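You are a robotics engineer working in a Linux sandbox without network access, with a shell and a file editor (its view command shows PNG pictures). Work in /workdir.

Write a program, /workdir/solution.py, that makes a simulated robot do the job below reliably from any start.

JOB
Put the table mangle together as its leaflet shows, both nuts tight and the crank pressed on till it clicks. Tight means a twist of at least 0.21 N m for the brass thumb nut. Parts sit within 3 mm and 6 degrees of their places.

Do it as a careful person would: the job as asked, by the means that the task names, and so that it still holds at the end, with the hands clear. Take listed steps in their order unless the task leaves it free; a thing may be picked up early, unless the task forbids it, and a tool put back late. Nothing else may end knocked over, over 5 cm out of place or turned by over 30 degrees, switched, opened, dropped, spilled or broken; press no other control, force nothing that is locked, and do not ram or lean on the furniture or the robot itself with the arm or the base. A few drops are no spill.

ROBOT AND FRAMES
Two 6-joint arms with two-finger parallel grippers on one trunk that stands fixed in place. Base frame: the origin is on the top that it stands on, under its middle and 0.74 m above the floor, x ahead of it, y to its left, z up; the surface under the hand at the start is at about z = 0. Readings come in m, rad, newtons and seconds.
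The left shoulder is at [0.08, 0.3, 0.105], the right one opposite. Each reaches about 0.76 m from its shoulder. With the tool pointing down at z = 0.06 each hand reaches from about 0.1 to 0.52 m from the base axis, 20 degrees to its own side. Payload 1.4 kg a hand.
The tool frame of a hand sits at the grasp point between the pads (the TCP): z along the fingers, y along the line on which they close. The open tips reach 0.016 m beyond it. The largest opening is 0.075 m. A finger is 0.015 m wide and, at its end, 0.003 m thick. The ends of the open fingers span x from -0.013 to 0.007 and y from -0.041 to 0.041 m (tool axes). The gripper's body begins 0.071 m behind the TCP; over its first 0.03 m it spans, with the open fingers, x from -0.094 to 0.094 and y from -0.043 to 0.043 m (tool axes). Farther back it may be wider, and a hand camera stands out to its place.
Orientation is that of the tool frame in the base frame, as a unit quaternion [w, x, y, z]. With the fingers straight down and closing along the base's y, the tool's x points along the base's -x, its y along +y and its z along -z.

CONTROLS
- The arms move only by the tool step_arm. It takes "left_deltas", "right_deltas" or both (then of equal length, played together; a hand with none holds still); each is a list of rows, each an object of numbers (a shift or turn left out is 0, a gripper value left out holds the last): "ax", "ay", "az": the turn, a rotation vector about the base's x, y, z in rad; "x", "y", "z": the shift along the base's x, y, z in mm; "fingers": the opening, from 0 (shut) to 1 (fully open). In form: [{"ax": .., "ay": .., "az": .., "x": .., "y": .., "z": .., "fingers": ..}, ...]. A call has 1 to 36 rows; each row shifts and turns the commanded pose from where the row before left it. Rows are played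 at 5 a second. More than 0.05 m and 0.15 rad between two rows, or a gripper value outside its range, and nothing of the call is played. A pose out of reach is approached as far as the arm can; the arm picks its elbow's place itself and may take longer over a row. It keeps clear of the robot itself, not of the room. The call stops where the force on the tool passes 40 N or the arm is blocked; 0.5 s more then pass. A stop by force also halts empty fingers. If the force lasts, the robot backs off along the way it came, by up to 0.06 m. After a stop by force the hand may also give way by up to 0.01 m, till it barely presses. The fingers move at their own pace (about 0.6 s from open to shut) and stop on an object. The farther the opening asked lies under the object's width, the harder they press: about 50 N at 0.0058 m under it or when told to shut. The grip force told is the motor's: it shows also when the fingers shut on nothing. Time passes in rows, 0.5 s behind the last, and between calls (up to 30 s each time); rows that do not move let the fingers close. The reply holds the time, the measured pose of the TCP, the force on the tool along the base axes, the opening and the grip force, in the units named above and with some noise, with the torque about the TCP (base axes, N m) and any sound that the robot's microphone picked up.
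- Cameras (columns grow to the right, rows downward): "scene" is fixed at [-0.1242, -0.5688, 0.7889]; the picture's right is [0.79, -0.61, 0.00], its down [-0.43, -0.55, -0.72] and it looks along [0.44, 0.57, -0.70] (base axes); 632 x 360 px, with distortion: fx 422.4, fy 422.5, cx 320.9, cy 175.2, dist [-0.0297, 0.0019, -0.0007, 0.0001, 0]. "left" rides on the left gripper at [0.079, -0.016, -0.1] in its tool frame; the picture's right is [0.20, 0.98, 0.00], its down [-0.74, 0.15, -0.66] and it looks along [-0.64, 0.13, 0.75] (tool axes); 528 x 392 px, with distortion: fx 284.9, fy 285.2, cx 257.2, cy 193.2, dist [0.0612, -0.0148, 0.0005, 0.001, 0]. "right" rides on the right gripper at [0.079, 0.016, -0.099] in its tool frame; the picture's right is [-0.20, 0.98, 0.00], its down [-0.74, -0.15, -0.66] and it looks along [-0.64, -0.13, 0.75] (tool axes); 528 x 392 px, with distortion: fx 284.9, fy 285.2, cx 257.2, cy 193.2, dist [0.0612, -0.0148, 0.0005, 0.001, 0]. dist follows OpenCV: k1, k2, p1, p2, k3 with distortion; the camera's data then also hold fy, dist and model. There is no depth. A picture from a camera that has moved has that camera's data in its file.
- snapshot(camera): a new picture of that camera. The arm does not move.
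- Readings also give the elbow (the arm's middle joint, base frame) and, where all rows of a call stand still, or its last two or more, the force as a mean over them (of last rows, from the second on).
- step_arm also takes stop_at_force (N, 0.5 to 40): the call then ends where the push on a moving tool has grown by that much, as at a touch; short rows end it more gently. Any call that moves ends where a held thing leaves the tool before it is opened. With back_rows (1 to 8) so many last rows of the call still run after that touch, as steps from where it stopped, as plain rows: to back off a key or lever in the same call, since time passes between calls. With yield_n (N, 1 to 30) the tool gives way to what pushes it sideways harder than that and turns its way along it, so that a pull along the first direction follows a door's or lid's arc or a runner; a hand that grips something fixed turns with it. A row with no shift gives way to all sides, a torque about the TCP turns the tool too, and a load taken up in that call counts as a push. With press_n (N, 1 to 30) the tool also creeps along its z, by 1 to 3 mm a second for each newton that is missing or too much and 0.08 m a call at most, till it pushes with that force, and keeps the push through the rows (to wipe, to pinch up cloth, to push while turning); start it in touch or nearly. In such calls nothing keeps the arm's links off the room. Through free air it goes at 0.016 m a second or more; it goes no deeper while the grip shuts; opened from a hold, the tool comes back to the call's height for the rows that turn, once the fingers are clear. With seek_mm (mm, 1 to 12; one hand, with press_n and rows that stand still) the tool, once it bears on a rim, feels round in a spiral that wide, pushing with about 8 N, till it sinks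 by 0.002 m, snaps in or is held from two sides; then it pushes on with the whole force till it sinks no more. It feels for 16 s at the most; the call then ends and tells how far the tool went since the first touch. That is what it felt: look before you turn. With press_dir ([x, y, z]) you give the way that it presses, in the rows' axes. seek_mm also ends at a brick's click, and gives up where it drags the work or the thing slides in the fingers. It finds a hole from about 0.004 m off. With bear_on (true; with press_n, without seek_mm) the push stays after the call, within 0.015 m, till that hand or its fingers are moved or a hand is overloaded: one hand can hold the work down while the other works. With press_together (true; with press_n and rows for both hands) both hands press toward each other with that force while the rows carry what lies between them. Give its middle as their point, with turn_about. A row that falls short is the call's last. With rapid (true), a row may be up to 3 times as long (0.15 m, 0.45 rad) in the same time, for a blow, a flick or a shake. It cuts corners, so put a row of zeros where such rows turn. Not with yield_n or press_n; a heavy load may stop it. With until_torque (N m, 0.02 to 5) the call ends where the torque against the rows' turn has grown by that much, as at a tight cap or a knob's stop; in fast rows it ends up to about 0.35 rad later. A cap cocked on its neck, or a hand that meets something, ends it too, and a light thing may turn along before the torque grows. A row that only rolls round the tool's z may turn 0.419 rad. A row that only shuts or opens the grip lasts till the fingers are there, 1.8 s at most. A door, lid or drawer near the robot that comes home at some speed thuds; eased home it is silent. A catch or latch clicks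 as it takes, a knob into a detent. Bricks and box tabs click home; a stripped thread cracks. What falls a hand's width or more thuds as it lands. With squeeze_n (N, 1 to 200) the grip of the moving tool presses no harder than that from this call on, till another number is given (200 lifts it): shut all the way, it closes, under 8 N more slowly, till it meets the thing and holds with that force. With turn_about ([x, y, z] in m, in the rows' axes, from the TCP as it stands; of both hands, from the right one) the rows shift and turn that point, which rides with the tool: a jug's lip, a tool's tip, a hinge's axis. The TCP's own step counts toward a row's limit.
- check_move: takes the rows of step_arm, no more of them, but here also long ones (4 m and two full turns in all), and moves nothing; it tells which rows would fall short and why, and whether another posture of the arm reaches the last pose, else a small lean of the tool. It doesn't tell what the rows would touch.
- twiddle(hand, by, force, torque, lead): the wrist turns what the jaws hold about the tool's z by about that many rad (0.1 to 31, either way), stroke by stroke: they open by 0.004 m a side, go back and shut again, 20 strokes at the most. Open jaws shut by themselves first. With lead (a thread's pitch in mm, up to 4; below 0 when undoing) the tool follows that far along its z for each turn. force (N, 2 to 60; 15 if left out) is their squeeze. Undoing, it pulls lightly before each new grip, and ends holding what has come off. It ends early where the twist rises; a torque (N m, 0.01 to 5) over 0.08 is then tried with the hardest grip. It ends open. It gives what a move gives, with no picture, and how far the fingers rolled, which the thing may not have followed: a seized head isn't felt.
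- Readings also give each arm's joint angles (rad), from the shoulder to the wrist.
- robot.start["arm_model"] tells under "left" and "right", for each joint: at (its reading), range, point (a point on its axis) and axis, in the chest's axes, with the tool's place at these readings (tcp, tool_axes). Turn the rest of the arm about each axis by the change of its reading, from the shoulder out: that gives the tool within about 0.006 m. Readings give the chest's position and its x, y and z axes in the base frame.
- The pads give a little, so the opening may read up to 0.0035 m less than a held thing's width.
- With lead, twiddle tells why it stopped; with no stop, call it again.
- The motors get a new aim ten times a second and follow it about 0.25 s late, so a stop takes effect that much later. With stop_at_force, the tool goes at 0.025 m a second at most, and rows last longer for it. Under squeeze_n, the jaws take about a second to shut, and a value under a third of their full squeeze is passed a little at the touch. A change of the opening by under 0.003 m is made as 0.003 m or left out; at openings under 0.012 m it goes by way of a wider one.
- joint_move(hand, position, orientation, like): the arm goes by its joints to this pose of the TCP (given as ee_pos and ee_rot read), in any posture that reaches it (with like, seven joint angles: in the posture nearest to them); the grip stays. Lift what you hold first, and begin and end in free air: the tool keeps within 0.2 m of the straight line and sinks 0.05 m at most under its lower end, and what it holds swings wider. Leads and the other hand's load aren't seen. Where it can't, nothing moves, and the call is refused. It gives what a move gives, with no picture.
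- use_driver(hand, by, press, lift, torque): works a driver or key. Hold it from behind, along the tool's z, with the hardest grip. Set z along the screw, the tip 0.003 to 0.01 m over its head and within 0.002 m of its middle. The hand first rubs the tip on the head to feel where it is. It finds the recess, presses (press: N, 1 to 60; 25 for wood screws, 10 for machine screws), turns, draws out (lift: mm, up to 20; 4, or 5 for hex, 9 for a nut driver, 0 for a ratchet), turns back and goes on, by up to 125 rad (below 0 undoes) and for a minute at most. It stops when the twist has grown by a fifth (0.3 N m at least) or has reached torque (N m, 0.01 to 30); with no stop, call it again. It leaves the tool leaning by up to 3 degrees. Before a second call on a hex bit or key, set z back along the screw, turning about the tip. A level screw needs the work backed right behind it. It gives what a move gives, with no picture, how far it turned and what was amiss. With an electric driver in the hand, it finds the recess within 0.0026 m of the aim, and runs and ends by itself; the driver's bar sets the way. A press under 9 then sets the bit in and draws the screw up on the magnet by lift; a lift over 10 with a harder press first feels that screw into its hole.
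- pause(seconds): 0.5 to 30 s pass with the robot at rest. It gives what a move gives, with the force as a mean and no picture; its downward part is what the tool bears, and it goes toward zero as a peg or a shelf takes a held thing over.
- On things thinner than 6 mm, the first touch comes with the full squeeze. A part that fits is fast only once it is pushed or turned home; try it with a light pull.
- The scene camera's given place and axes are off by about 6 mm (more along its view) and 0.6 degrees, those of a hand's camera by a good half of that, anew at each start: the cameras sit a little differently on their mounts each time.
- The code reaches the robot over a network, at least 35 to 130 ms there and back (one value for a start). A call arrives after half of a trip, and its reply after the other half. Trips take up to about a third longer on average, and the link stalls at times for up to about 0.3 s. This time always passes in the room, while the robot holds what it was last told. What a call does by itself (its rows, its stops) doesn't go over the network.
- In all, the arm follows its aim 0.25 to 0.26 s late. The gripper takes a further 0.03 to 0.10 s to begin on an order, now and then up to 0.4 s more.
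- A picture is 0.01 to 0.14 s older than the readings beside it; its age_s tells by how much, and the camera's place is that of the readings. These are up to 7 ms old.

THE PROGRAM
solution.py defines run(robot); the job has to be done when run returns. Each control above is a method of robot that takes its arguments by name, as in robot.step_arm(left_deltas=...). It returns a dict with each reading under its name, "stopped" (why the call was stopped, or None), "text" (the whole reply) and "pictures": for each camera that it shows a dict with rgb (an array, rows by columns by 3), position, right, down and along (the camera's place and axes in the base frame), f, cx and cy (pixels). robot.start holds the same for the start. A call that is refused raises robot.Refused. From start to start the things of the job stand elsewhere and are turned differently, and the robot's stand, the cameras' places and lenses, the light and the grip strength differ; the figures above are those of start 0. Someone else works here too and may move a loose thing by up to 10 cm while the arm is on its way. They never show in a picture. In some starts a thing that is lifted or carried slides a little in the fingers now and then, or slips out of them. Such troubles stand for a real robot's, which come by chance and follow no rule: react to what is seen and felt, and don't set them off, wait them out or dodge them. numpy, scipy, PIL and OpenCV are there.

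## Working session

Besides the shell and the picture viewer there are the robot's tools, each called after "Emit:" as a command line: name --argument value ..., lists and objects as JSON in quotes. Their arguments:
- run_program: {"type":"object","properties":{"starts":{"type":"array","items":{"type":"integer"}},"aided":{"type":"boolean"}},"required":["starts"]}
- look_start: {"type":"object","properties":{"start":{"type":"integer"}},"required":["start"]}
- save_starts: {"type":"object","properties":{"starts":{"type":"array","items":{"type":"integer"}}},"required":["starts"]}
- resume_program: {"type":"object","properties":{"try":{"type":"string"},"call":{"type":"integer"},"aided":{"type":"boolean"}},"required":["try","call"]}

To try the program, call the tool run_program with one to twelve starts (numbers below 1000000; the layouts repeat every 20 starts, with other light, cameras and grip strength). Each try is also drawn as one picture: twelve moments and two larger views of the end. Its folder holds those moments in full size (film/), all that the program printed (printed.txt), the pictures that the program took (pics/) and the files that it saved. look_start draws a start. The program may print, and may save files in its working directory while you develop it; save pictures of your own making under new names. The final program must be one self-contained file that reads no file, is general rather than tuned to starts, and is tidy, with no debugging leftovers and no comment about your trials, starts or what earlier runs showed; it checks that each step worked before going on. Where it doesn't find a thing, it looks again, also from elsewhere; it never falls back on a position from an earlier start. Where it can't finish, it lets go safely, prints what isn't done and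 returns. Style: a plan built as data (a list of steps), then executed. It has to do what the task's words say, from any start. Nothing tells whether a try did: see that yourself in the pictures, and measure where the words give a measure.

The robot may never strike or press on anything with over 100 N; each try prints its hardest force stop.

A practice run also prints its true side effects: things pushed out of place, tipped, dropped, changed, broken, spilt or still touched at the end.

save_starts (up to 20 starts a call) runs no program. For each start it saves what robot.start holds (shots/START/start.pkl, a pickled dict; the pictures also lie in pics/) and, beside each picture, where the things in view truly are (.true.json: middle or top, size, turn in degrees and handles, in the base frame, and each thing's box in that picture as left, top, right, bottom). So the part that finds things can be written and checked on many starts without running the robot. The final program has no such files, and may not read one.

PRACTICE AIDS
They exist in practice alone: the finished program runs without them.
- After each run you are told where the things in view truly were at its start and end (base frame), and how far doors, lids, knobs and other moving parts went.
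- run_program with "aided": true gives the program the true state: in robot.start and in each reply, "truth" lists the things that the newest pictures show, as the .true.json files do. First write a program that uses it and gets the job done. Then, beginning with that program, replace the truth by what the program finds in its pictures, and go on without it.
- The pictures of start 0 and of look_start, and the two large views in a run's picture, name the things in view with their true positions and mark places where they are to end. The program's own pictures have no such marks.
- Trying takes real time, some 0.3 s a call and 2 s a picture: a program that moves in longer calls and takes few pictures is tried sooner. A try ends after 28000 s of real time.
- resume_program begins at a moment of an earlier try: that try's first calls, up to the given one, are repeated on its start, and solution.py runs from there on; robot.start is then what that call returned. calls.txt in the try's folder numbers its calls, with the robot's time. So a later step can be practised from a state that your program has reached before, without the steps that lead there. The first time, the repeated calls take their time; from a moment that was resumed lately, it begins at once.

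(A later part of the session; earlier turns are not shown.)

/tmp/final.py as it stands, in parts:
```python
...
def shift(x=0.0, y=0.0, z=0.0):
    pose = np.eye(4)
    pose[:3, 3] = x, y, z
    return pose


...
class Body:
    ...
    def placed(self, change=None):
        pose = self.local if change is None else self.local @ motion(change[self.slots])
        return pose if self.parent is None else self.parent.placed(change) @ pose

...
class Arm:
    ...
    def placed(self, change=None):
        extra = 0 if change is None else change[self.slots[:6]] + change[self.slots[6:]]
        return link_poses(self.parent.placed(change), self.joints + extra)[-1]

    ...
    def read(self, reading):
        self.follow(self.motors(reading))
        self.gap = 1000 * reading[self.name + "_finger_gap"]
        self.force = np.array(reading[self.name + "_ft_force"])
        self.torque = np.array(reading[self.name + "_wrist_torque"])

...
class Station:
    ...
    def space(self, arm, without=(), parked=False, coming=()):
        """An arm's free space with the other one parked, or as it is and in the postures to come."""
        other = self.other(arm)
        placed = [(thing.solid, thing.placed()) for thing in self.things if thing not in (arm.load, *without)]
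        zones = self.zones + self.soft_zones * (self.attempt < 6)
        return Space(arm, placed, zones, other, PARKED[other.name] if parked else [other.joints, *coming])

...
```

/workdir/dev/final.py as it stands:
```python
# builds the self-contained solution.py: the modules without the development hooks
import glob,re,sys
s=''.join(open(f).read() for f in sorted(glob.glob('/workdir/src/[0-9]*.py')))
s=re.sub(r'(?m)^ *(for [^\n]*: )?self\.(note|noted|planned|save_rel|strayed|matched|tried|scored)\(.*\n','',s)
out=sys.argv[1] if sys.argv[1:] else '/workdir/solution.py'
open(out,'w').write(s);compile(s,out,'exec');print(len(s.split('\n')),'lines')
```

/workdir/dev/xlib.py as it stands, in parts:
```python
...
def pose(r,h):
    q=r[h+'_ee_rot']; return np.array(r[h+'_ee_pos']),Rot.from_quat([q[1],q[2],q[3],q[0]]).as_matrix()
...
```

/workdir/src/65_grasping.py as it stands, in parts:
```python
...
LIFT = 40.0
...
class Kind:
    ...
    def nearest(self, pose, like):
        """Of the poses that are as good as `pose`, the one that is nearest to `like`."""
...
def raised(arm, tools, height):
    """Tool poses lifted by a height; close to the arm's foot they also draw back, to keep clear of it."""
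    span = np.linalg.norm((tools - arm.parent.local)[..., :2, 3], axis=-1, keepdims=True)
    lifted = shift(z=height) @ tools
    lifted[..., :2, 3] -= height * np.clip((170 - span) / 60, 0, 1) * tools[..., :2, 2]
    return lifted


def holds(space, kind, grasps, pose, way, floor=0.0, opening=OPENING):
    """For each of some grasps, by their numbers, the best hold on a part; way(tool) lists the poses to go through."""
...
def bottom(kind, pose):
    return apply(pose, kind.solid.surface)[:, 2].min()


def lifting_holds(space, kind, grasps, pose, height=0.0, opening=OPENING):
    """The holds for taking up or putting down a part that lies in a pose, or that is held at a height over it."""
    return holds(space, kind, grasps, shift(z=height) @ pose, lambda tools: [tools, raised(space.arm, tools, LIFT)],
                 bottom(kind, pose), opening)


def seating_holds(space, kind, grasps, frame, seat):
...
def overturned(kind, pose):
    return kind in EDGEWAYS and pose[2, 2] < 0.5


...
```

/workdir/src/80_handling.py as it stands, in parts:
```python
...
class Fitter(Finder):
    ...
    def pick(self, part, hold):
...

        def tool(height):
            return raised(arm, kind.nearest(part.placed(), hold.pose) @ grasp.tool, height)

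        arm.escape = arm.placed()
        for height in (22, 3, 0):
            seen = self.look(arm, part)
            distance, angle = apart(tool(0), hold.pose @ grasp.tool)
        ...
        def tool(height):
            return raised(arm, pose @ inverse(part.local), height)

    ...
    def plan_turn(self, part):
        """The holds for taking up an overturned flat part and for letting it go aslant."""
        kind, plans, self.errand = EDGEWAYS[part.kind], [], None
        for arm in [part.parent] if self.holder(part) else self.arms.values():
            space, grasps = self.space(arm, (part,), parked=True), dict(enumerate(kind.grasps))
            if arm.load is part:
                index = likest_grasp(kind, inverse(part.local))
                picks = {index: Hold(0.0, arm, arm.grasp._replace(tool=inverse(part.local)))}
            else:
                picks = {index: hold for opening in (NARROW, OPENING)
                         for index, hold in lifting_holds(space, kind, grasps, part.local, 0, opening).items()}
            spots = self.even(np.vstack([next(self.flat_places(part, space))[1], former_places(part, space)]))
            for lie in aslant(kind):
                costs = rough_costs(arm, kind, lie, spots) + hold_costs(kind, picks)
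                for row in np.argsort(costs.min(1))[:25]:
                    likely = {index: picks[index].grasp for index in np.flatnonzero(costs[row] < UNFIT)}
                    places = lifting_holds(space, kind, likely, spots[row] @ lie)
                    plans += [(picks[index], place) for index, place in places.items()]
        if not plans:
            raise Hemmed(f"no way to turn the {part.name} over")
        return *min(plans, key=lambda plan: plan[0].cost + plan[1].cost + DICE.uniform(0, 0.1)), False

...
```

```bash
cd /workdir && cat src/65_grasping.py
```

```text
# ----------------------------------------------------------------------------
# Kinds of parts, their seats in the frame, and the choice of grasps
# ----------------------------------------------------------------------------

PAD = 8.0
LIFT = 40.0
OPENING, NARROW = 15.0, 6.0
LEAN = 16 * DEG
FINGERTIP = np.array([4.0, 0, 13.5])
UNFIT = 99.0

# The pads close along `line` on `width`, at the distance `back` before `centre` as the tool comes. In a pinch
# that `swivels` the part can turn between the pads.
Pinch = namedtuple("Pinch", "centre line width cost back swivels", defaults=(0.0, 0.0, False))
Grasp = namedtuple("Grasp", "tool centre width cost swivels")
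Hold = namedtuple("Hold", "cost arm grasp pose joints gap attitude", defaults=(None, None, None, None, 0))


class Kind:
    """A sort of part: its shape, the turns that leave it alike, how it can lie and where it can be pinched."""

    def __init__(self, name, solid, colour, pinches, ups=(Z,), axis=Z, order=1, flips=False, squeeze=25.0, weight=0.2):
        self.name, self.solid, self.colour, self.squeeze, self.weight = name, solid, colour, squeeze, weight
        self.axis, self.order, self.middle = axis, order, solid.surface.mean(0)
        self.size = solid.extents.max()
        self.ends = [np.eye(4), shift(*self.middle) @ turn(X, math.pi) @ shift(*-self.middle)][:1 + flips]
        self.alike = np.array([end @ turn(axis, 2 * math.pi * k / order) for end in self.ends for k in range(order)])
        self.load = thinned(solid.surface, max(5.0, self.size / 24))
        self.rests = [self.resting(unit(up)) for up in ups]
        self.grasps = [grasp for pinch in pinches for grasp in self.grasps_for(pinch)]
        self.tools = np.array([grasp.tool for grasp in self.grasps])

    def resting(self, up):
        """The pose in which the part lies on the origin with one of its directions pointing up."""
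        pose = turn(unit(np.cross(up, Z)) if abs(up[2]) < 1 else X, math.acos(up[2])) @ shift(*-self.middle)
        return shift(z=-apply(pose, self.solid.surface)[:, 2].min()) @ pose

    def headings(self, rest, step):
        """The turns about the vertical that give unlike poses of a lying part."""
        upright = abs((rest[:3, :3] @ self.axis)[2]) > 0.99
        return np.arange(0, 360 / (self.order if upright else 1), step) * DEG

    def tilt_step(self, pinch):
        return 5 if pinch.swivels else 15 if self.axis[1] else 7.5 if self.size < 100 else 5

    def grasps_for(self, pinch):
        balls, ahead = hand_balls("left", pinch.width + 8), across(pinch.line)[0]
        for side in BOTH:
            level = shift(*pinch.centre)
            level[:3, :3] = np.array([np.cross(side * pinch.line, ahead), side * pinch.line, ahead]).T
            for tilt in np.arange(0, 360, self.tilt_step(pinch)) * DEG:
                tool = level @ turn(Y, tilt) @ shift(z=-PAD - pinch.back)
                if (self.solid.distance(apply(tool, balls[:, :3])) - balls[:, 3]).min() > 2:
                    yield Grasp(tool, pinch.centre, pinch.width, pinch.cost, pinch.swivels)

    @cached_property
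    def leans(self):
        """The cost of letting a part go as if it had another grasp of the same pinch, so that it tips flat."""
        pinches = np.array([[*grasp.centre, *grasp.tool[:3, 1]] for grasp in self.grasps])
        angles = cdist(self.tools[:, :3, 2], self.tools[:, :3, 2])
        slight = angles < (LEAN if self.size < 50 else 0.01)
        return np.where((cdist(pinches, pinches) < 0.01) & slight, 5 * angles, UNFIT)

    def nearest(self, pose, like):
        """Of the poses that are as good as `pose`, the one that is nearest to `like`."""
        pose = min(pose @ self.alike, key=lambda other: apart(other, like)[1])
        if self.order > 2:
            u, v = across(self.axis)
            seen = pose[:3, :3].T @ like[:3, :3]
            return pose @ turn(self.axis, math.atan2(v @ seen @ u - u @ seen @ v, u @ seen @ u + v @ seen @ v))
        return pose


def roller_kind(name, solid, colour, weight):
    return Kind(name, solid, colour, [Pinch((0, 0, 0), X, 44)], axis=Y, order=24, squeeze=200, weight=weight)


def slider_kind(name, solid, colour, top, middle, ups, weight):
    pinches = [Pinch((0, 0, top), Y, 15), Pinch((0, 0, middle), Y, 15, 0.25, 6), Pinch((0, 0, middle), X, 27, 0.25, 6),
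               Pinch((0, 0, middle), Y, 15, 1.2, 11)]
    return Kind(name, solid, colour, pinches, ups, order=2, weight=weight)


FRAMES = Kind("frame", FRAME, "green", [], order=2)
LADEN_RESTS = Kind("roller rest", LADEN_REST, "wood", [])
BEARINGS = slider_kind("bearing", BEARING, "metal", 20.5, 11, (Z, Y, X, -Z), 0.6)
BLOCKS = slider_kind("pressure block", BLOCK, "cream", 24, 16, (Z, Y, X), 0.2)
SPRINGS = Kind("spring", SPRING, "red", [Pinch((0, 0, 17), Y, 16.3), Pinch((0, 0, 14), Y, 16.3, 0.2, 5)], (Z, X),
               order=24, flips=True)
NUTS = Kind("nut", NUT, "metal", [Pinch((0, 0, 14.5), Y, 28), Pinch((0, 0, 11), Y, 28, 0.25, 3),
                                  Pinch((0, 0, 7), Y, 28, 0.3), Pinch((0, 0, 8), Y, 28, 0.5, 4)],
            (Z, -Z, X, (0.65, 0, 0.76)), order=24)
WOOD_ROLLERS = roller_kind("wooden roller", WOOD_ROLLER, "wood", 4.0)
RUBBER_ROLLERS = roller_kind("rubber roller", RUBBER_ROLLER, "blue", 5.5)
BEAMS = Kind("top beam", BEAM, "green", [Pinch((0, y, z), X, width, cost + abs(y) / 150) for y in (-20, 0, 20)
                                         for z, width, cost in ((21, 13.6, 0), (10.5, 60, 0.05))],
             (Z, X, (22, 0, -23.2)), order=2, squeeze=200, weight=4.0)
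BOARDS = Kind("feed board", BOARD, "wood", [Pinch((19.25, y, z), X, 11.5, abs(y) / 300 + (z - 20) / 30)
                                            for y in (-50, -25, 0, 25, 50) for z in (20, 24)],
              (Z, -X, (14, 0, -38.5)), squeeze=200, weight=0.7)
CRANKS = Kind("crank", CRANK, "green", [Pinch(HANDLE, X, 22, 0, 1, True), Pinch((0, -7, 0), X, 22, 0.1, 1),
                                        Pinch((32, -19.6, 0), Y, 8.8, 0.1, 1)],
              (Z, -Z, (-15.2, -57, 0)), squeeze=200, weight=0.8)
ROLLERS = (WOOD_ROLLERS, RUBBER_ROLLERS)

# A flat part that has landed on its back is taken by an edge and let go aslant, so that it tips onto its face.
ASLANT = 48 * DEG
EDGEWAYS = {
    BEAMS: Kind("top beam", BEAM, "green", [Pinch((21, 0, 5), Z, 10)], order=2),
    BOARDS: Kind("feed board", BOARD, "wood", [Pinch((x, y, 4), Z, 8) for x, y in ((-15, 0), (19, -80), (19, 80))]),
}


class Part(Body):
    """One of the mangle's parts: loose on the table, in a hand or in a seat of the frame."""

    def __init__(self, kind):
        super().__init__(kind.name, kind.solid, np.eye(4))
        self.kind, self.seat, self.setbacks = kind, None, np.zeros((2, len(kind.grasps)))
        self.tries, self.in_the_open, self.upset, self.berths = 0, False, False, []

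    @property
    def middle(self):
        return apply(self.placed(), self.kind.middle)

    def wobble(self, sigma):
        """The covariance of errors along and about the parent's axes, turning about the pads or the middle."""
        back = inverse(self.local)
        pivot = apply(back, PAD * Z) if isinstance(self.parent, Arm) else self.kind.middle
        carry = np.kron(np.eye(2), back[:3, :3])
        carry[:3, 3:] = np.cross(pivot, back[:3, :3].T).T
        return carry @ np.diag(sigma ** 2) @ carry.T

    def straying(self):
        """The covariance of a move that the part may have made unnoticed."""
        if isinstance(self.parent, Arm):
            return self.wobble(sigmas((4, 0.3, 4), (0.6, 9, 0.6)))
        if self.seat is not None:
            return self.wobble(sigmas(1 + 5 * np.abs(self.seat.out), (3, 3, 1)))
        return self.wobble(sigmas((5, 5, 0.05), (0.02, 0.02, min(10.0, 400 / self.kind.size))))


# A seat is a pose in the frame. The part goes in against `out`, in one of the `attitudes`. Along that way it
# waits at `hover`, meets the frame at `entry`, is safely in from `enough` on and is let go at `release`.
@dataclass(eq=False)
class Seat:
    pose: np.ndarray
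    attitudes: list
    out: np.ndarray
    hover: float
    entry: float
    enough: float
    release: float
    play: float


# A way of holding a part as it goes in, and the shifts that the hand has to make once it is in.
Attitude = namedtuple("Attitude", "pose cost onward", defaults=((),))

BEARING_Z, WOOD_Z, RUBBER_Z, BLOCK_Z, THREAD_Z, TIGHT_Z = 34.0, 58.0, 102.0, 102.0, 171.5, 165.0


def seat_at(pose, heights, leans=(0,), lean_axis=Y, play=1.1):
    attitudes = [Attitude(pose @ turn(unit(lean_axis), lean * DEG), 0.05 * abs(lean)) for lean in leans]
    return Seat(pose, attitudes, Z, *np.array(heights) - pose[2, 3], play)


def bearing_seat(side):
    return seat_at(shift(0, side * POST_Y, BEARING_Z), POST_TOP + np.array([40, 0, -4, -8]))


def roller_seat(z):
    return seat_at(shift(z=z), (STUD_TOP + 25, POST_TOP + 22, z + 4, z), play=2.0)


def block_seat(side):
    return seat_at(shift(0, side * POST_Y, BLOCK_Z), POST_TOP + np.array([40, 0, -5, -11]))


def spring_seat(side):
    return seat_at(shift(0, side * POST_Y, BLOCK_Z + 26.5), BLOCK_Z + np.array([62, 38, 33, 27.5]))


def nut_seat(side):
    return seat_at(shift(-side * STUD_X, side * POST_Y, THREAD_Z), STUD_TOP + np.array([12, 0, -3, -6]), play=0.6)


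def board_seat(side):
    pose = turn(Z, (1 - side) * math.pi / 2) @ shift(PIN_X + 4, 0, SHELF_TOP)
    return seat_at(pose, PIN_TOP + np.array([13, 1, -4, -9]), (0, 2, 4, 6, 8))


def beam_seat():
    return seat_at(shift(z=PILLAR_TOP), STUD_TOP + np.array([8, 0, -3, -24]), range(0, -13, -2), (-STUD_X, POST_Y, 0))


def crank_seat():
    """The crank goes on with its arm about level, and is then let down by its handle till it hangs."""
    hanging, attitudes = shift(0, -146, RUBBER_Z) @ turn(Y, math.pi / 2), []
    for angle in np.array([-105, -90, -75, -60, 60, 75, 90, 105]) * DEG:
        arc = [apply(hanging @ turn(Y, part * angle), HANDLE) for part in np.linspace(1, 0, 5)]
        attitudes.append(Attitude(hanging @ turn(Y, angle), 0.3 * abs(abs(angle) - math.pi / 2), arc[1:] - arc[0]))
    return Seat(hanging, attitudes, -Y, 30, 16, 8, 2, 0.8)


def strain(joints, room, tools):
    """The cost of a posture that is near the joints' limits or has the tool far from upright."""
    leaning = np.arccos(np.clip(-tools[..., 2, 2], -1, 1))
    cost = 1.2 * np.clip(1 - room / 0.22, 0, 1) ** 2 + 0.15 * leaning ** 2 + 0.03 * np.abs(joints[..., 4:]).sum(-1)
    return np.where(room > 0.045, cost + 0.3, UNFIT)


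def raised(arm, tools, height):
    """Tool poses lifted by a height; close to the arm's foot they also draw back, to keep clear of it."""
    span = np.linalg.norm((tools - arm.parent.local)[..., :2, 3], axis=-1, keepdims=True)
    lifted = shift(z=height) @ tools
    lifted[..., :2, 3] -= height * np.clip((170 - span) / 60, 0, 1) * tools[..., :2, 2]
    return lifted


def holds(space, kind, grasps, pose, way, floor=0.0, opening=OPENING):
    """For each of some grasps, by their numbers, the best hold on a part; way(tool) lists the poses to go through."""
    arm, poses, numbers = space.arm, pose @ kind.alike, list(grasps)
    tools = poses[:, None] @ np.array([grasp.tool for grasp in grasps.values()]).reshape(-1, 4, 4)
    joints = arm.solve(np.array(way(tools)))
    costs = strain(joints[0], arm.room(joints).min(0), tools)
    costs[np.abs(np.nan_to_num(joints[0] - joints[-1])).max(-1) > 1.0] = UNFIT
    found = {}
    for column in np.flatnonzero((costs < UNFIT).any(0)):
        grasp = grasps[numbers[column]]
        rows = [row for row in np.argsort(costs[:, column])[:12] if costs[row, column] < UNFIT]
        gap = min(grasp.width + opening, FULL_GAP)
        postures = joints[:, rows, column].reshape(-1, 6)
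        clear = space.clearance(postures, gap, floor=floor).reshape(len(joints), -1).min(0)
        total = np.where(clear > 0.3, costs[rows, column] + 0.4 * np.clip(1 - clear / 4, 0, 1) ** 2 + grasp.cost, UNFIT)
        if total.min() < UNFIT:
            row = rows[total.argmin()]
            found[numbers[column]] = Hold(total.min(), arm, grasp, poses[row], joints[:, row, column], gap)
    return found


def bottom(kind, pose):
    return apply(pose, kind.solid.surface)[:, 2].min()


def lifting_holds(space, kind, grasps, pose, height=0.0, opening=OPENING):
    """The holds for taking up or putting down a part that lies in a pose, or that is held at a height over it."""
    return holds(space, kind, grasps, shift(z=height) @ pose, lambda tools: [tools, raised(space.arm, tools, LIFT)],
                 bottom(kind, pose), opening)


def seating_holds(space, kind, grasps, frame, seat):
    found = {}
    for attitude, (pose, cost, onward) in enumerate(seat.attitudes):
        steps = [seat.release * seat.out, *onward, seat.entry * seat.out, seat.hover * seat.out] @ frame[:3, :3].T
        suited = {index: grasp for index, grasp in grasps.items() if grasp.swivels or not len(onward)}
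        best = holds(space, kind, suited, frame @ pose, lambda tools: [shift(*step) @ tools for step in steps],
                     opening=NARROW)
        for index, hold in best.items():
            if index not in found or hold.cost + cost < found[index].cost:
                found[index] = hold._replace(cost=hold.cost + cost, attitude=attitude)
    return found


def pokes(point, way):
    """Poses of the tool that have its shut fingertips at a point, pointing more or less along a way."""
    level = shift(*point)
    level[:3, :3] = np.array([*across(way), way]).T
    spins = np.array([turn(Z, angle) for angle in np.arange(0, 360, 20) * DEG])
    leans = np.array([turn(X, angle) for angle in np.arange(5, 56, 10) * DEG])
    return (level @ spins[:, None, None] @ leans[:, None] @ spins @ shift(*-FINGERTIP)).reshape(-1, 4, 4)


def aslant(kind):
    """The poses in which a flat part is tilted on one of its long lower edges."""
    edge = kind.solid.extents[0] / 2
    return [kind.rests[0] @ shift(side * edge) @ turn(Y, side * ASLANT) @ shift(-side * edge) for side in BOTH]


def overturned(kind, pose):
    return kind in EDGEWAYS and pose[2, 2] < 0.5


def needs_turning(part):
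    """Does a flat part lie overturned, or is it held by an edge?"""
    if part.parent is None:
        return overturned(part.kind, part.local)
    return part.kind in EDGEWAYS and abs(part.local[1, 2]) > 0.7


def hold_costs(kind, found):
    return np.array([found[index].cost if index in found else UNFIT for index in range(len(kind.grasps))])


def rough_costs(arm, kind, rest, spots):
    """For a part lying at each spot: the cost of each grasp, going by the arm's joints and the table alone."""
    costs = np.full((len(spots), len(kind.grasps)), UNFIT)
    for index, grasp in enumerate(kind.grasps):
        tools, balls = rest @ kind.alike @ grasp.tool, hand_balls(arm.name, grasp.width + OPENING)
        tools = tools[(apply(tools, balls[:, :3])[..., 2] - balls[:, 3]).min(1) > 0.3]
        if len(tools):
            tools = spots[:, None] @ tools
            joints = arm.solve(np.array([tools, raised(arm, tools, LIFT)]))
            costs[:, index] = strain(joints[0], arm.room(joints).min(0), tools).min(1) + grasp.cost
    return costs


def cheapest_chain(first, between, last, leans, most=4):
    """From costs by grasp: the cheapest resting places, and in turn the grasps for taking up and for letting go."""
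    reach, trail, best = first, [], (UNFIT, [], [])
    for _ in range(most + 1):
        total = reach + last
        if total.min() < best[0]:
            grasps, places = [total.argmin()], []
            for taken_with, put_with, taken_at in trail[::-1]:
                places.insert(0, taken_at[grasps[0]])
                grasps[:0] = taken_with[put_with[places[0]]], put_with[places[0]]
            best = total.min(), grasps, places
        if not len(between):
            break
        held = reach[:, None] + leans
        down = held.min(0) + between
        up = down.min(1)[:, None] + between
        trail.append((held.argmin(0), down.argmin(1), up.argmin(0)))
        reach = up.min(0)
    return best
```

```bash
cd /workdir && cat src/70_robot.py; cat dev/mk.sh dev/again.py dev/four.py
```

```text
# ----------------------------------------------------------------------------
# Moving and looking
# ----------------------------------------------------------------------------

PARKED = {hand: np.array([0.95 * side, -0.45, 1.0, 1.35, 0, 0]) for hand, side in SIDE.items()}
GOOD_FIT, FRAME_FIT, REST_FIT = 0.3, 0.42, 0.38
BROAD_VIEW = 160
CLUTTER = 60.0


class Blocked(Trouble):
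    """There is no clear way, and nothing has moved."""


class Hemmed(Trouble):
    """No hand can take a part as it lies and bring it to its place."""


class Dropped(Trouble):
    """The part has left the fingers."""


class Station:
    """The robot, and all that is known of the table before it."""

    def __init__(self, robot, kinds):
        self.robot, self.belief = robot, Belief()
        self.arms = {hand: Arm(hand, self.belief, robot.start) for hand in SIDE}
        self.frame, *self.parts = [self.belief.add(Part(kind), np.zeros(6)) for kind in (FRAMES, *kinds)]
        self.things, self.zones, self.soft_zones, self.clicks, self.attempt = [], [], [], 0, 0

    def other(self, arm):
        return self.arms["left" if arm.name == "right" else "right"]

    def space(self, arm, without=(), parked=False, coming=()):
        """An arm's free space with the other one parked, or as it is and in the postures to come."""
        other = self.other(arm)
        placed = [(thing.solid, thing.placed()) for thing in self.things if thing not in (arm.load, *without)]
        zones = self.zones + self.soft_zones * (self.attempt < 6)
        return Space(arm, placed, zones, other, PARKED[other.name] if parked else [other.joints, *coming])

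    def call(self, control, **arguments):
        reply = getattr(self.robot, control)(**arguments)
        for arm in self.arms.values():
            arm.read(reply)
        self.clicks += "click" in reply["text"] or "snap" in reply["text"]
        return reply

    def play(self, arm, path, free=True, leads=0.0, **options):
        """Go along a path of joint angles; `free` tells that nothing is touched on the way."""
        path = np.atleast_2d(path)
        if (arm.room(path) < -0.35).any():
            raise Trouble("a pose is out of the arm's reach")
        start = arm.joints
        for first in range(0, len(path), 34):
            piece, piece_leads = path[first:first + 34], np.broadcast_to(leads, path.shape)[first:first + 34]
            rows = arm.rows(piece, piece_leads)
            if len(piece) > 1:
                arm.link = piece[-2] - arm.offsets
            try:
                reply = self.call("step_arm", **{arm.name + "_deltas": rows}, **options)
            except self.robot.Refused as refusal:
                self.call("pause", seconds=0.5)
                arm.lose_aim()
                raise Trouble(str(refusal)) from None
            if reply["stopped"]:
                arm.aim = link_poses(arm_base(arm.name), arm.motor_joints)[-1]
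                raise (Dropped if "left the tool" in reply["stopped"] else Trouble)(reply["stopped"])
            if "out of reach" in reply["text"]:
                arm.lose_aim()
                free = False
        arm.travelled(np.abs(np.diff([start, *path], axis=0)).sum(0).max())
        moved = np.abs(path - start).max(0) * LEVER > 0.2
        if free and moved.any():
            arm.learn_drive(moved)

    def straight(self, arm, tool, step=8.0, **options):
        """Move the tool along a straight line, by so many mm a row."""
        start = arm.placed()
        distance, angle = apart(start, tool)
        count = int(max(distance, 250 * angle) / step) + 1
        self.play(arm, arm.solve(np.array([blend(start, tool, (k + 1) / count) for k in range(count)])), **options)

    def settle(self, arm, tool, tolerance=0.6, tries=5, loose=Z):
        """Correct what friction leaves of a move, mainly across the loose way; tells how far off the tool still is."""
        for attempt in range(tries + 1):
            error = (arm.placed() - tool)[:3, 3]
            off = math.hypot(np.linalg.norm(error - 0.65 * (error @ loose) * loose), 40 * apart(arm.placed(), tool)[1])
            if off < tolerance or attempt == tries:
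                return off
            self.straight(arm, tool)

    def travel(self, arm, joints, fingers=None, space=None):
        """Go through free air to a posture, with the fingers narrowed before or widened after."""
        if fingers is not None and fingers < arm.gap - 3:
            self.set_fingers(arm, fingers)
        space, load = space or self.space(arm), arm.burden
        routes = (space.route(arm.joints, joints, arm.gap, load, margin) for margin in (16, 8, 4))
        route = next(filter(None, routes), None)
        if route is None:
            raise Blocked("no clear way")
        self.play(arm, joint_path(arm, arm.joints, route, 1.0 if load is None else 0.6))
        tool = link_poses(arm.parent.local, joints)[-1]
        if self.settle(arm, tool, 2.5, 2) > (6 if arm.room(joints) > 0.03 else 10):
            arm.lose_aim()
        if self.settle(arm, tool, 6, 2) > 12:
            raise Trouble("the arm did not get where it was sent")
        if fingers is not None and fingers > arm.gap + 3:
            self.set_fingers(arm, fingers)

    def park(self, arm):
        if np.abs(arm.joints - PARKED[arm.name]).max() > 0.15:
            self.travel(arm, PARKED[arm.name])

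    def make_room(self, arm):
        """Take the other arm out of an arm's way, if it can get by."""
        with suppress(Blocked):
            self.park(self.other(arm))

    def set_fingers(self, arm, gap, **options):
        """Open or shut the fingers, and give them more time if they have neither got there nor met anything."""
        gap = float(np.clip(gap, 0, FULL_GAP))
        reply = self.call("step_arm", **{arm.name + "_deltas": [{"fingers": gap / FULL_GAP}, {}]}, **options)
        if abs(arm.gap - gap) > 3 and reply[arm.name + "_grip_force"] < 4:
            self.call("pause", seconds=0.8)

    def snapshot(self, arm):
        picture = self.robot.snapshot(camera=arm.name)["pictures"][arm.name]
        arm.gains.append(whitening(picture))
        shot = Shot(picture, np.median(arm.gains, 0))
        arm.follow(solve_joints(arm_base(arm.name), shot.read @ inverse(camera_mount(arm.name))))
        return shot

    def in_sight(self, arm, without=None):
        """The solids that can hide something from an arm's camera, with their poses in it."""
        back, other = inverse(arm.camera.placed()), self.other(arm)
        solids = [(body.solid, body) for body in (arm, other, *self.things) if body is not without]
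        return [(solid, back @ body.placed()) for solid, body in (*solids, (OWN_PALM, arm), (WRIST, other))]

    def suppose(self, part, parent, pose, sigma):
        self.belief.assume(part, parent, pose)
        self.belief.widen(part, part.wobble(sigma))

    def measure(self, arm, shot, body):
        """Fit a body to a picture and, if it is there, learn from that. Tells whether it was."""
        pose, slope = relative(arm.camera, body), self.belief.slope(arm.camera, body)
        extents, spans, rough = body.solid.extents, body.solid.spans, 0.2 if body is self.frame or body is arm else 0.6
        line = pose[:3, :3].T @ apply(pose, body.solid.marks.mean(0))
        noise = np.diag(np.square([0.2] * 3 + list(rough * 1.3 / spans)))
        noise[:3, :3] += np.outer(line, line) * (rough / np.median(extents)) ** 2
        prior = slope @ self.belief.covariance @ slope.T + noise + np.diag(np.square([0.4] * 3 + list(0.4 / spans)))
        least, fair = (FRAME_FIT, 0.48) if body is self.frame else (GOOD_FIT, 0.58)
        others = self.in_sight(arm, body)
        fit = best_fit(shot, body.solid, pose, prior, others, least + 0.1)
        if body is not arm and fit.support < fair and fit.count >= (BROAD_VIEW if body is self.frame else FEW_EDGES):
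            wide = best_fit(shot, body.solid, pose, prior + body.straying(), others, fair + 0.1)
            more = wide.support * wide.count > max(20, 1.25 * fit.support * fit.count)
            if more and wide.support > max(fit.support + 0.15, 0.5):
                fit, prior = wide, prior + body.straying()
                self.belief.widen(body, body.straying())
                self.strayed(body, wide)
        self.noted(arm, shot, body, pose, fit)
        if fit.support < least or fit.count < FEW_EDGES:
            return False
        soften = np.linalg.inv(np.eye(6) + 0.5 * fit.information @ noise)
        evidence = (fit.information + np.linalg.inv(prior)) @ fit.values
        self.belief.learn(slope, 0.5 * soften @ fit.information, 0.5 * soften @ evidence)
        return True

    def look(self, arm, *bodies):
        """Take a picture and measure the frame and the bodies in it; tells whether all of these were there."""
        shot = self.snapshot(arm)
        if self.frame not in bodies:
            self.measure(arm, shot, self.frame)
        return all([self.measure(arm, shot, body) for body in bodies])

    def take_view(self, arm, joints, points, worth, hiding, coming=()):
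        """Go to the best of some postures for seeing points; worth(rows, eyes, shown) rates some of them."""
        cameras, other = link_poses(arm.parent.local, joints)[-1] @ arm.camera.local, self.other(arm)
        backs = np.linalg.inv(cameras)
        seen = apply(backs, points)
        shown = unhidden(arm.name, seen)

        def ranked(rows):
            effort = 0.05 * np.abs(joints[rows] - arm.joints).sum(1)
            return rows[np.argsort(effort - worth(rows, cameras[rows, :3, 3], shown[rows]))]

        solids = [(thing.solid, thing.placed()) for thing in (*hiding, other)] + [(WRIST, other.placed())]
        space, order, clear = self.space(arm, coming=coming), ranked(np.arange(len(joints))), []
        for first in range(0, len(order), 80):
            batch = order[first:first + 80]
            clear += list(batch[space.clearance(joints[batch], FULL_GAP, floor=CLUTTER) > 18][:7])
            if len(clear) > 50:
                break
        for k in clear:
            shown[k] &= unblocked([(solid, backs[k] @ pose) for solid, pose in solids], seen[k])
        for k in ranked(np.array(clear, int))[:6]:
            with suppress(Blocked):
                self.travel(arm, joints[k], FULL_GAP, space)
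                return True
        return False

    def view(self, arm, body, unlike=(), coming=(), aspect=None):
        """Take the camera to where it learns most about a body, in a new posture; `aspect` rates the ways to it."""
        pose, marks = body.placed(), body.solid.marks
        doubt, middle = self.belief.doubt(None if body is self.frame else self.frame, body), apply(pose, marks.mean(0))
        joints = viewpoints(arm, middle, (160, 210, 270, 340))
        novelty = np.zeros(len(joints))
        if len(unlike):
            novelty = np.linalg.norm((joints[:, None] - unlike) * (1.5, 1, 1, 1, 1, 0.5), axis=2).min(1).clip(0, 1.4)

        def worth(rows, eyes, shown):
            suits = aspect(unit(eyes - middle)) + shown.mean(1) if aspect else 0
            return (2 * sharpness(doubt, marks, apply(inverse(pose), eyes), shown) + 0.8 * novelty[rows]
                    + 2 * shown.mean(1) + 6 * suits)

        hiding = [thing for thing in self.things if thing is not body]
        return self.take_view(arm, joints, apply(pose, marks), worth, hiding, coming)

    def inspect(self, arm, body, unlike=()):
        """Look at a body from a good place; tells whether it was there."""
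        return self.view(arm, body, unlike) and self.look(arm, body)

    def calibrate_camera(self, arm):
        """Find how the camera sits on its mount from the fingers in its pictures."""
        for gap in (25, 50, FULL_GAP):
            self.set_fingers(arm, gap)
            self.measure(arm, self.snapshot(arm), arm)

    def calibrate_arms(self):
        """Find each arm's errors from the frame, seen with the wrist in unlike postures."""
        for arm in self.arms.values():
            self.park(self.other(arm))
            taken, good = [arm.joints], 0
            while good < 5:
                good += self.inspect(arm, self.frame, taken)
                taken.append(arm.joints)
                if len(taken) > 12:
                    raise Trouble("the frame cannot be made out")
#!/bin/bash
# mk.sh 'python overrides' : build solution.py from the modules + harness + dev/main.py
cd /workdir; (cat src/[0-9]*.py dev/harness.py dev/main.py; echo "$1") > solution.py; python3 -m py_compile solution.py
# resume with a fresh mind: SEATED steps are taken as done, then the TODO steps run; HINT = where the upset part lies
J.save=lambda s,tag:None
J.noted=lambda s,arm,shot,body,before,fit:log('    #%d'%shot.n,arm.name[0],body.name,'sup %.2f n %d'%(fit.support,fit.count),'fit',short(motion(fit.values)))
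def run(robot):
    import builtins
    c=Counted(robot);first=pickle.load(open('/workdir/shots/%d/start.pkl'%start_number(),'rb'))
    c.start={**first,**robot.pause(seconds=.5),'pictures':first['pictures']}
    j=J(c,PARTS)
    def say(*a): log('TROUBLE #%d'%j.robot.n,*a)
    globals()['print']=lambda *a,**k:builtins.print(*a,**k) if k else say(*a)
    for k in [0,2,*TODO]:
        if k==2:
            j.from_truth(start_number())
            for kind,seat in [PLAN[n].arguments for n in SEATED]:
                p=next(p for p in j.parts if p.kind is kind and not p.seat);j.suppose(p,j.frame,seat.pose,sigmas(.7,1));p.seat=seat
        if k==TODO[0]: PATCH(j)
        j.step=k;log('STEP',k,PLAN[k].title,'#%d t%.0f'%(j.robot.n,j.robot.clock))
        if not carry_out(j,PLAN[k]): builtins.print('FAILED',PLAN[k].title);break
    else: builtins.print('DONE')
    carry_out(j,Step('withdraw',Assembler.withdraw));j.report()
def fallen(j,kind,at):
    p=next(p for p in j.parts if p.kind is kind and not p.seat);j.suppose(p,None,shift(*at),sigmas(20,20));j.miss(p)
ATTEMPTS=3;_K,_P,SEATED,TODO={822:(BEARINGS,(470,120,160),[4],[5]),824:(BEARINGS,(520,-230,80),[4],[5]),828:(BEARINGS,(391,240,160),[4],[5]),829:(BEAMS,(440,30,190),range(4,12),[12])}[start_number()]
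def PATCH(j):
    p=next(p for p in j.parts if p.kind is _K and not p.seat);p.berths.append(p.local);fallen(j,_K,_P)
J.check_others=lambda s,part:None
```

```bash
cd /workdir && python3 - <<'E'
import re
p='src/80_handling.py';s=open(p).read()
old='''        def tool(height):
            return raised(arm, kind.nearest(part.placed(), hold.pose) @ grasp.tool, height)

        arm.escape = arm.placed()
        for height in (22, 3, 0):'''
new='''        def tool(height):
            gripping = kind.nearest(part.placed(), hold.pose) @ grasp.tool
            return gripping @ shift(z=-height) if overturned(kind, hold.pose) else raised(arm, gripping, height)

        arm.escape = arm.placed()
        for height in (22, 3, 0):'''
assert old in s;s=s.replace(old,new)
old="for index, hold in lifting_holds(space, kind, grasps, part.local, 0, opening).items()}"
new="for index, hold in edge_holds(space, kind, grasps, part.local, opening).items()}"
assert old in s;s=s.replace(old,new)
open(p,'w').write(s)
p='src/65_grasping.py';s=open(p).read()
old='''def seating_holds(space, kind, grasps, frame, seat):'''
new='''def edge_holds(space, kind, grasps, pose, opening):
    """The holds for taking up a flat part by an edge, which the fingers have to come to lengthwise."""
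    def way(tools):
        return [tools, raised(space.arm, tools, LIFT), tools @ shift(z=-LIFT)]

    return holds(space, kind, grasps, pose, way, bottom(kind, pose), opening)


'''+old
assert old in s;s=s.replace(old,new)
open(p,'w').write(s)
E
python3 dev/final.py && python3 dev/lint.py solution.py 120 v; cp solution.py dev/final_051.py; dev/mk.sh "$(cat dev/again.py dev/four.py)"
```

```text
3120 lines
unread attributes []
undefined self. ['cells', 'xs', 'ys']
undefined names []
unread fields MixUp ['pivot', 'step']
unread fields Errand ['part', 'hand', 'index']
3120 lines; {110: 133, 120: 1, 125: 0, 130: 0}
2761 121         """A shift that takes a part into the open, the shove for it, the arm that makes it and its tool's first pose."""
```

Emit:
resume_program --try "045_start829" --call 517

```text
start 829: the program ran to its end; ended at 1248 s after 196 calls; force stops 0; side effects: none; picture: runs/051_start829/film.png
truly, at the start (base frame, m): mangle frame middle [0.452, 0.024, 0.091], turned -87.0 degrees; bronze bearing middle [0.225, -0.352, 0.016], turned 129.0 degrees; pressure block middle [0.286, -0.313, 0.023], turned -86.0 degrees; coil spring middle [0.34, -0.309, 0.017], turned -86.0 degrees; pressure block middle [0.291, -0.385, 0.023], turned -86.0 degrees; coil spring middle [0.344, -0.381, 0.017], turned -86.0 degrees; wooden roller middle [0.211, 0.005, 0.032], turned 13.0 degrees; rubber roller middle [0.288, 0.011, 0.032], turned 13.0 degrees; feed board middle [0.301, 0.352, 0.015], turned 5.0 degrees; feed board middle [0.309, 0.272, 0.015], turned 5.0 degrees; top beam middle [0.293, 0.444, 0.02], turned 5.0 degrees; brass thumb nut middle [0.392, -0.306, 0.012], turned -86.0 degrees; brass thumb nut middle [0.396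, -0.378, 0.012], turned -86.0 degrees; mangle crank middle [0.462, -0.337, 0.015], turned 3.0 degrees; small parts tray middle [0.352, -0.345, 0.006], turned -86.0 degrees; long parts tray middle [0.3, 0.362, 0.006], turned -85.0 degrees
truly, at the end (base frame, m): mangle frame middle [0.452, 0.024, 0.091], turned -87.0 degrees; pressure block middle [0.459, -0.1, 0.121], turned -87.0 degrees; coil spring middle [0.461, -0.1, 0.14], turned -100.0 degrees; pressure block middle [0.444, 0.147, 0.121], turned 93.0 degrees; coil spring middle [0.442, 0.147, 0.141], turned 31.0 degrees; wooden roller middle [0.452, 0.024, 0.058], turned 3.0 degrees; rubber roller middle [0.452, 0.012, 0.102], turned 3.0 degrees; feed board middle [0.301, 0.352, 0.015], turned 5.0 degrees; feed board middle [0.309, 0.272, 0.015], turned 5.0 degrees; top beam middle [0.451, 0.025, 0.171], turned -87.0 degrees; brass thumb nut middle [0.392, -0.306, 0.012], turned -86.0 degrees; brass thumb nut middle [0.396, -0.378, 0.012], turned -86.0 degrees; mangle crank middle [0.462, -0.337, 0.015], turned 3.0 degrees
DONE
```

```bash
cd /workdir && python3 - <<'E'
p='src/80_handling.py';s=open(p).read()
old='"""A shift that takes a part into the open, the shove for it, the arm that makes it and its tool\'s first pose."""'
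new='"""A shift that takes a part into the open, the shove for it, the arm to make it and its tool\'s first pose."""'
assert old in s;s=s.replace(old,new);open(p,'w').write(s)
E
grep -n "TROUBLE\|STEP\|FAILED\|DONE" runs/051_start829/printed.txt runs/051_start829/*.log runs/051_start829/log* 2>/dev/null | head -30; ls runs/051_start829 | head; python3 dev/final.py && python3 dev/lint.py solution.py 120 v; cp solution.py dev/final_051.py; rm -rf dev/src_051; cp -r src dev/src_051; grep -n "open(\|pickle\|self\.note\|save_rel\|self\.planned\|self\.tried\|self\.strayed\|log(" solution.py | grep -v "math.log\|np.log" | head; diff dev/final_045.py solution.py | grep -c '^[<>]'
```

```text
runs/051_start829/printed.txt:1:DONE
runs/051_start829/log.txt:1:STEP 0 fold the arms back #0 t0
runs/051_start829/log.txt:15:STEP 2 take the measure of the arms #14 t931
runs/051_start829/log.txt:39:STEP 12 fit the top beam #38 t994
calls.txt
film
film.png
log.txt
pics
printed.txt
scans
solution.py
stiff.txt
3120 lines
unread attributes []
undefined self. ['cells', 'xs', 'ys']
undefined names []
unread fields MixUp ['pivot', 'step']
unread fields Errand ['part', 'hand', 'index']
3120 lines; {110: 133, 120: 0, 125: 0, 130: 0}
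251
```

View /workdir/runs/051_start829/film.png

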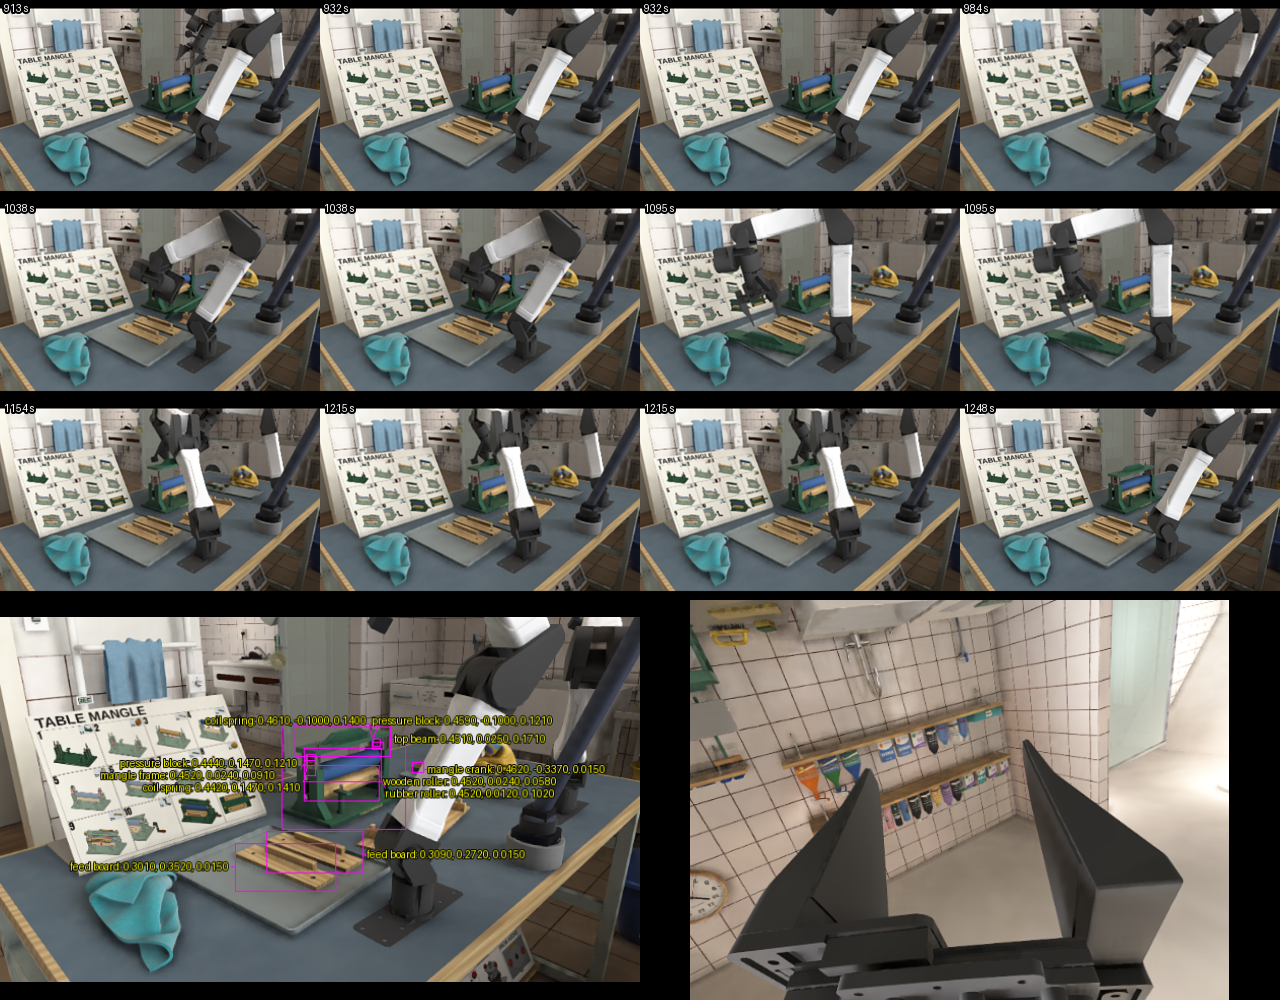

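```bash
cd /workdir && diff dev/src_045/75_finding.py src/75_finding.py; diff dev/src_045/35_table.py src/35_table.py; diff dev/src_045/60_planning.py src/60_planning.py; diff dev/src_045/85_fastening.py src/85_fastening.py;  diff dev/src_045/90_plan.py src/90_plan.py
```

```text
31,34c31,41
< def within_reach(points):
<     spans = [np.linalg.norm(points[..., :2] - arm_base(hand)[:2, 3], axis=-1) for hand in SIDE]
<     nearest = np.minimum(*spans)
<     return (nearest > 55) & (nearest < 620) & (points[..., 0] > -45) & (points[..., 0] < 620)
---
> def arm_span(points):
>     """How far points are from the nearer arm's axis."""
>     return np.minimum(*[np.linalg.norm(points[..., :2] - arm_base(hand)[:2, 3], axis=-1) for hand in SIDE])
> 
> 
> def within_reach(points, far=620.0):
>     return (arm_span(points) > 55) & (arm_span(points) < far) & (points[..., 0] > -45) & (points[..., 0] < far)
> 
> 
> def within_stretch(points):
>     return within_reach(points, 710)
260,261c267,268
<         """Would a part in this pose lie within the table or a known thing?"""
<         points = apply(pose, kind.load)
---
>         """Would a part in this pose, or a little higher, lie well within the table or a known thing?"""
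>         points = apply(pose, kind.load) + 4 * Z
263c270,283
<         return any((depth < 0).mean() > 0.2 for depth in (points[:, 2] + 3, *depths))
---
>         return any((depth < -1.5).mean() > 0.2 for depth in (points[:, 2], *depths))
> 
>     def grounded(self, kind, pose):
>         """A pose raised out of the table or the frame's base."""
>         points = apply(pose, kind.load)
>         floor = BASE_TOP * (self.frame.distance(points * (1, 1, 0) + BASE_TOP / 2 * Z) < -5)
>         return shift(z=max(0.0, np.percentile(floor - points[:, 2], 93))) @ pose
> 
>     def on_frame(self, kind, pose):
>         return self.frame in self.things and self.frame.distance(apply(pose, kind.middle)) < 20
> 
>     def allowance(self, kind, pose):
>         """The share of its edges that a metal part loses on the frame, where its sides mirror the green."""
>         return 0.13 * (kind.colour == "metal" and self.on_frame(kind, pose))
285a306
>                 support += upset * self.allowance(kind, better)
317,318c338,341
<         tried.sort(key=lambda each: -each[0])
<         return [pose for support, pose in tried if support > FRAME_FIT and not self.clashes(kind, pose)][:1]
---
>         tried.sort(key=lambda each: 0.05 * overturned(kind, each[1]) - each[0])
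>         poses = [pose for support, pose in tried
>                  if support + self.allowance(kind, pose) > FRAME_FIT and not self.clashes(kind, pose)]
>         return [self.grounded(kind, pose) for pose in poses[:1]]
384a408
>         near = within_stretch if all(part.upset for part in parts) else within_reach
387c411
<             arm = self.scan(weights * within_reach(Ground.cells) * (self.zones[0].distance(Ground.cells) > 0), reach)
---
>             arm = self.scan(weights * near(Ground.cells) * (self.zones[0].distance(Ground.cells) > 0), reach)
393c417
<                 for sighting in self.sightings(self.picture(arm, shot), missing) if missing else ():
---
>                 for sighting in self.sightings(self.picture(arm, shot), missing, near) if missing else ():
458c482,483
<         raise Trouble(f"it is not to be made out which way up the {part.name} lies")
---
>         trouble = Hemmed if self.on_frame(kind, pose) else Trouble
>         raise trouble(f"it is not to be made out which way up the {part.name} lies")
15c15
<     xs, ys = np.arange(-50, 621, CELL), np.arange(-640, 801, CELL)
---
>     xs, ys = np.arange(-50, 701, CELL), np.arange(-640, 801, CELL)
69a70,77
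>     def admits(self, tools):
>         """Which poses of the shut hand keep off the solids; a quick first test."""
>         free = np.ones(len(tools), bool)
>         for *centre, radius in hand_balls(self.arm.name, 0)[::-1]:
>             centres = tools[free, :3, :3] @ centre + tools[free, :3, 3]
>             free[free] = np.isinf(self.tree.query(centres, distance_upper_bound=radius + 1)[0])
>         return free
> 
```

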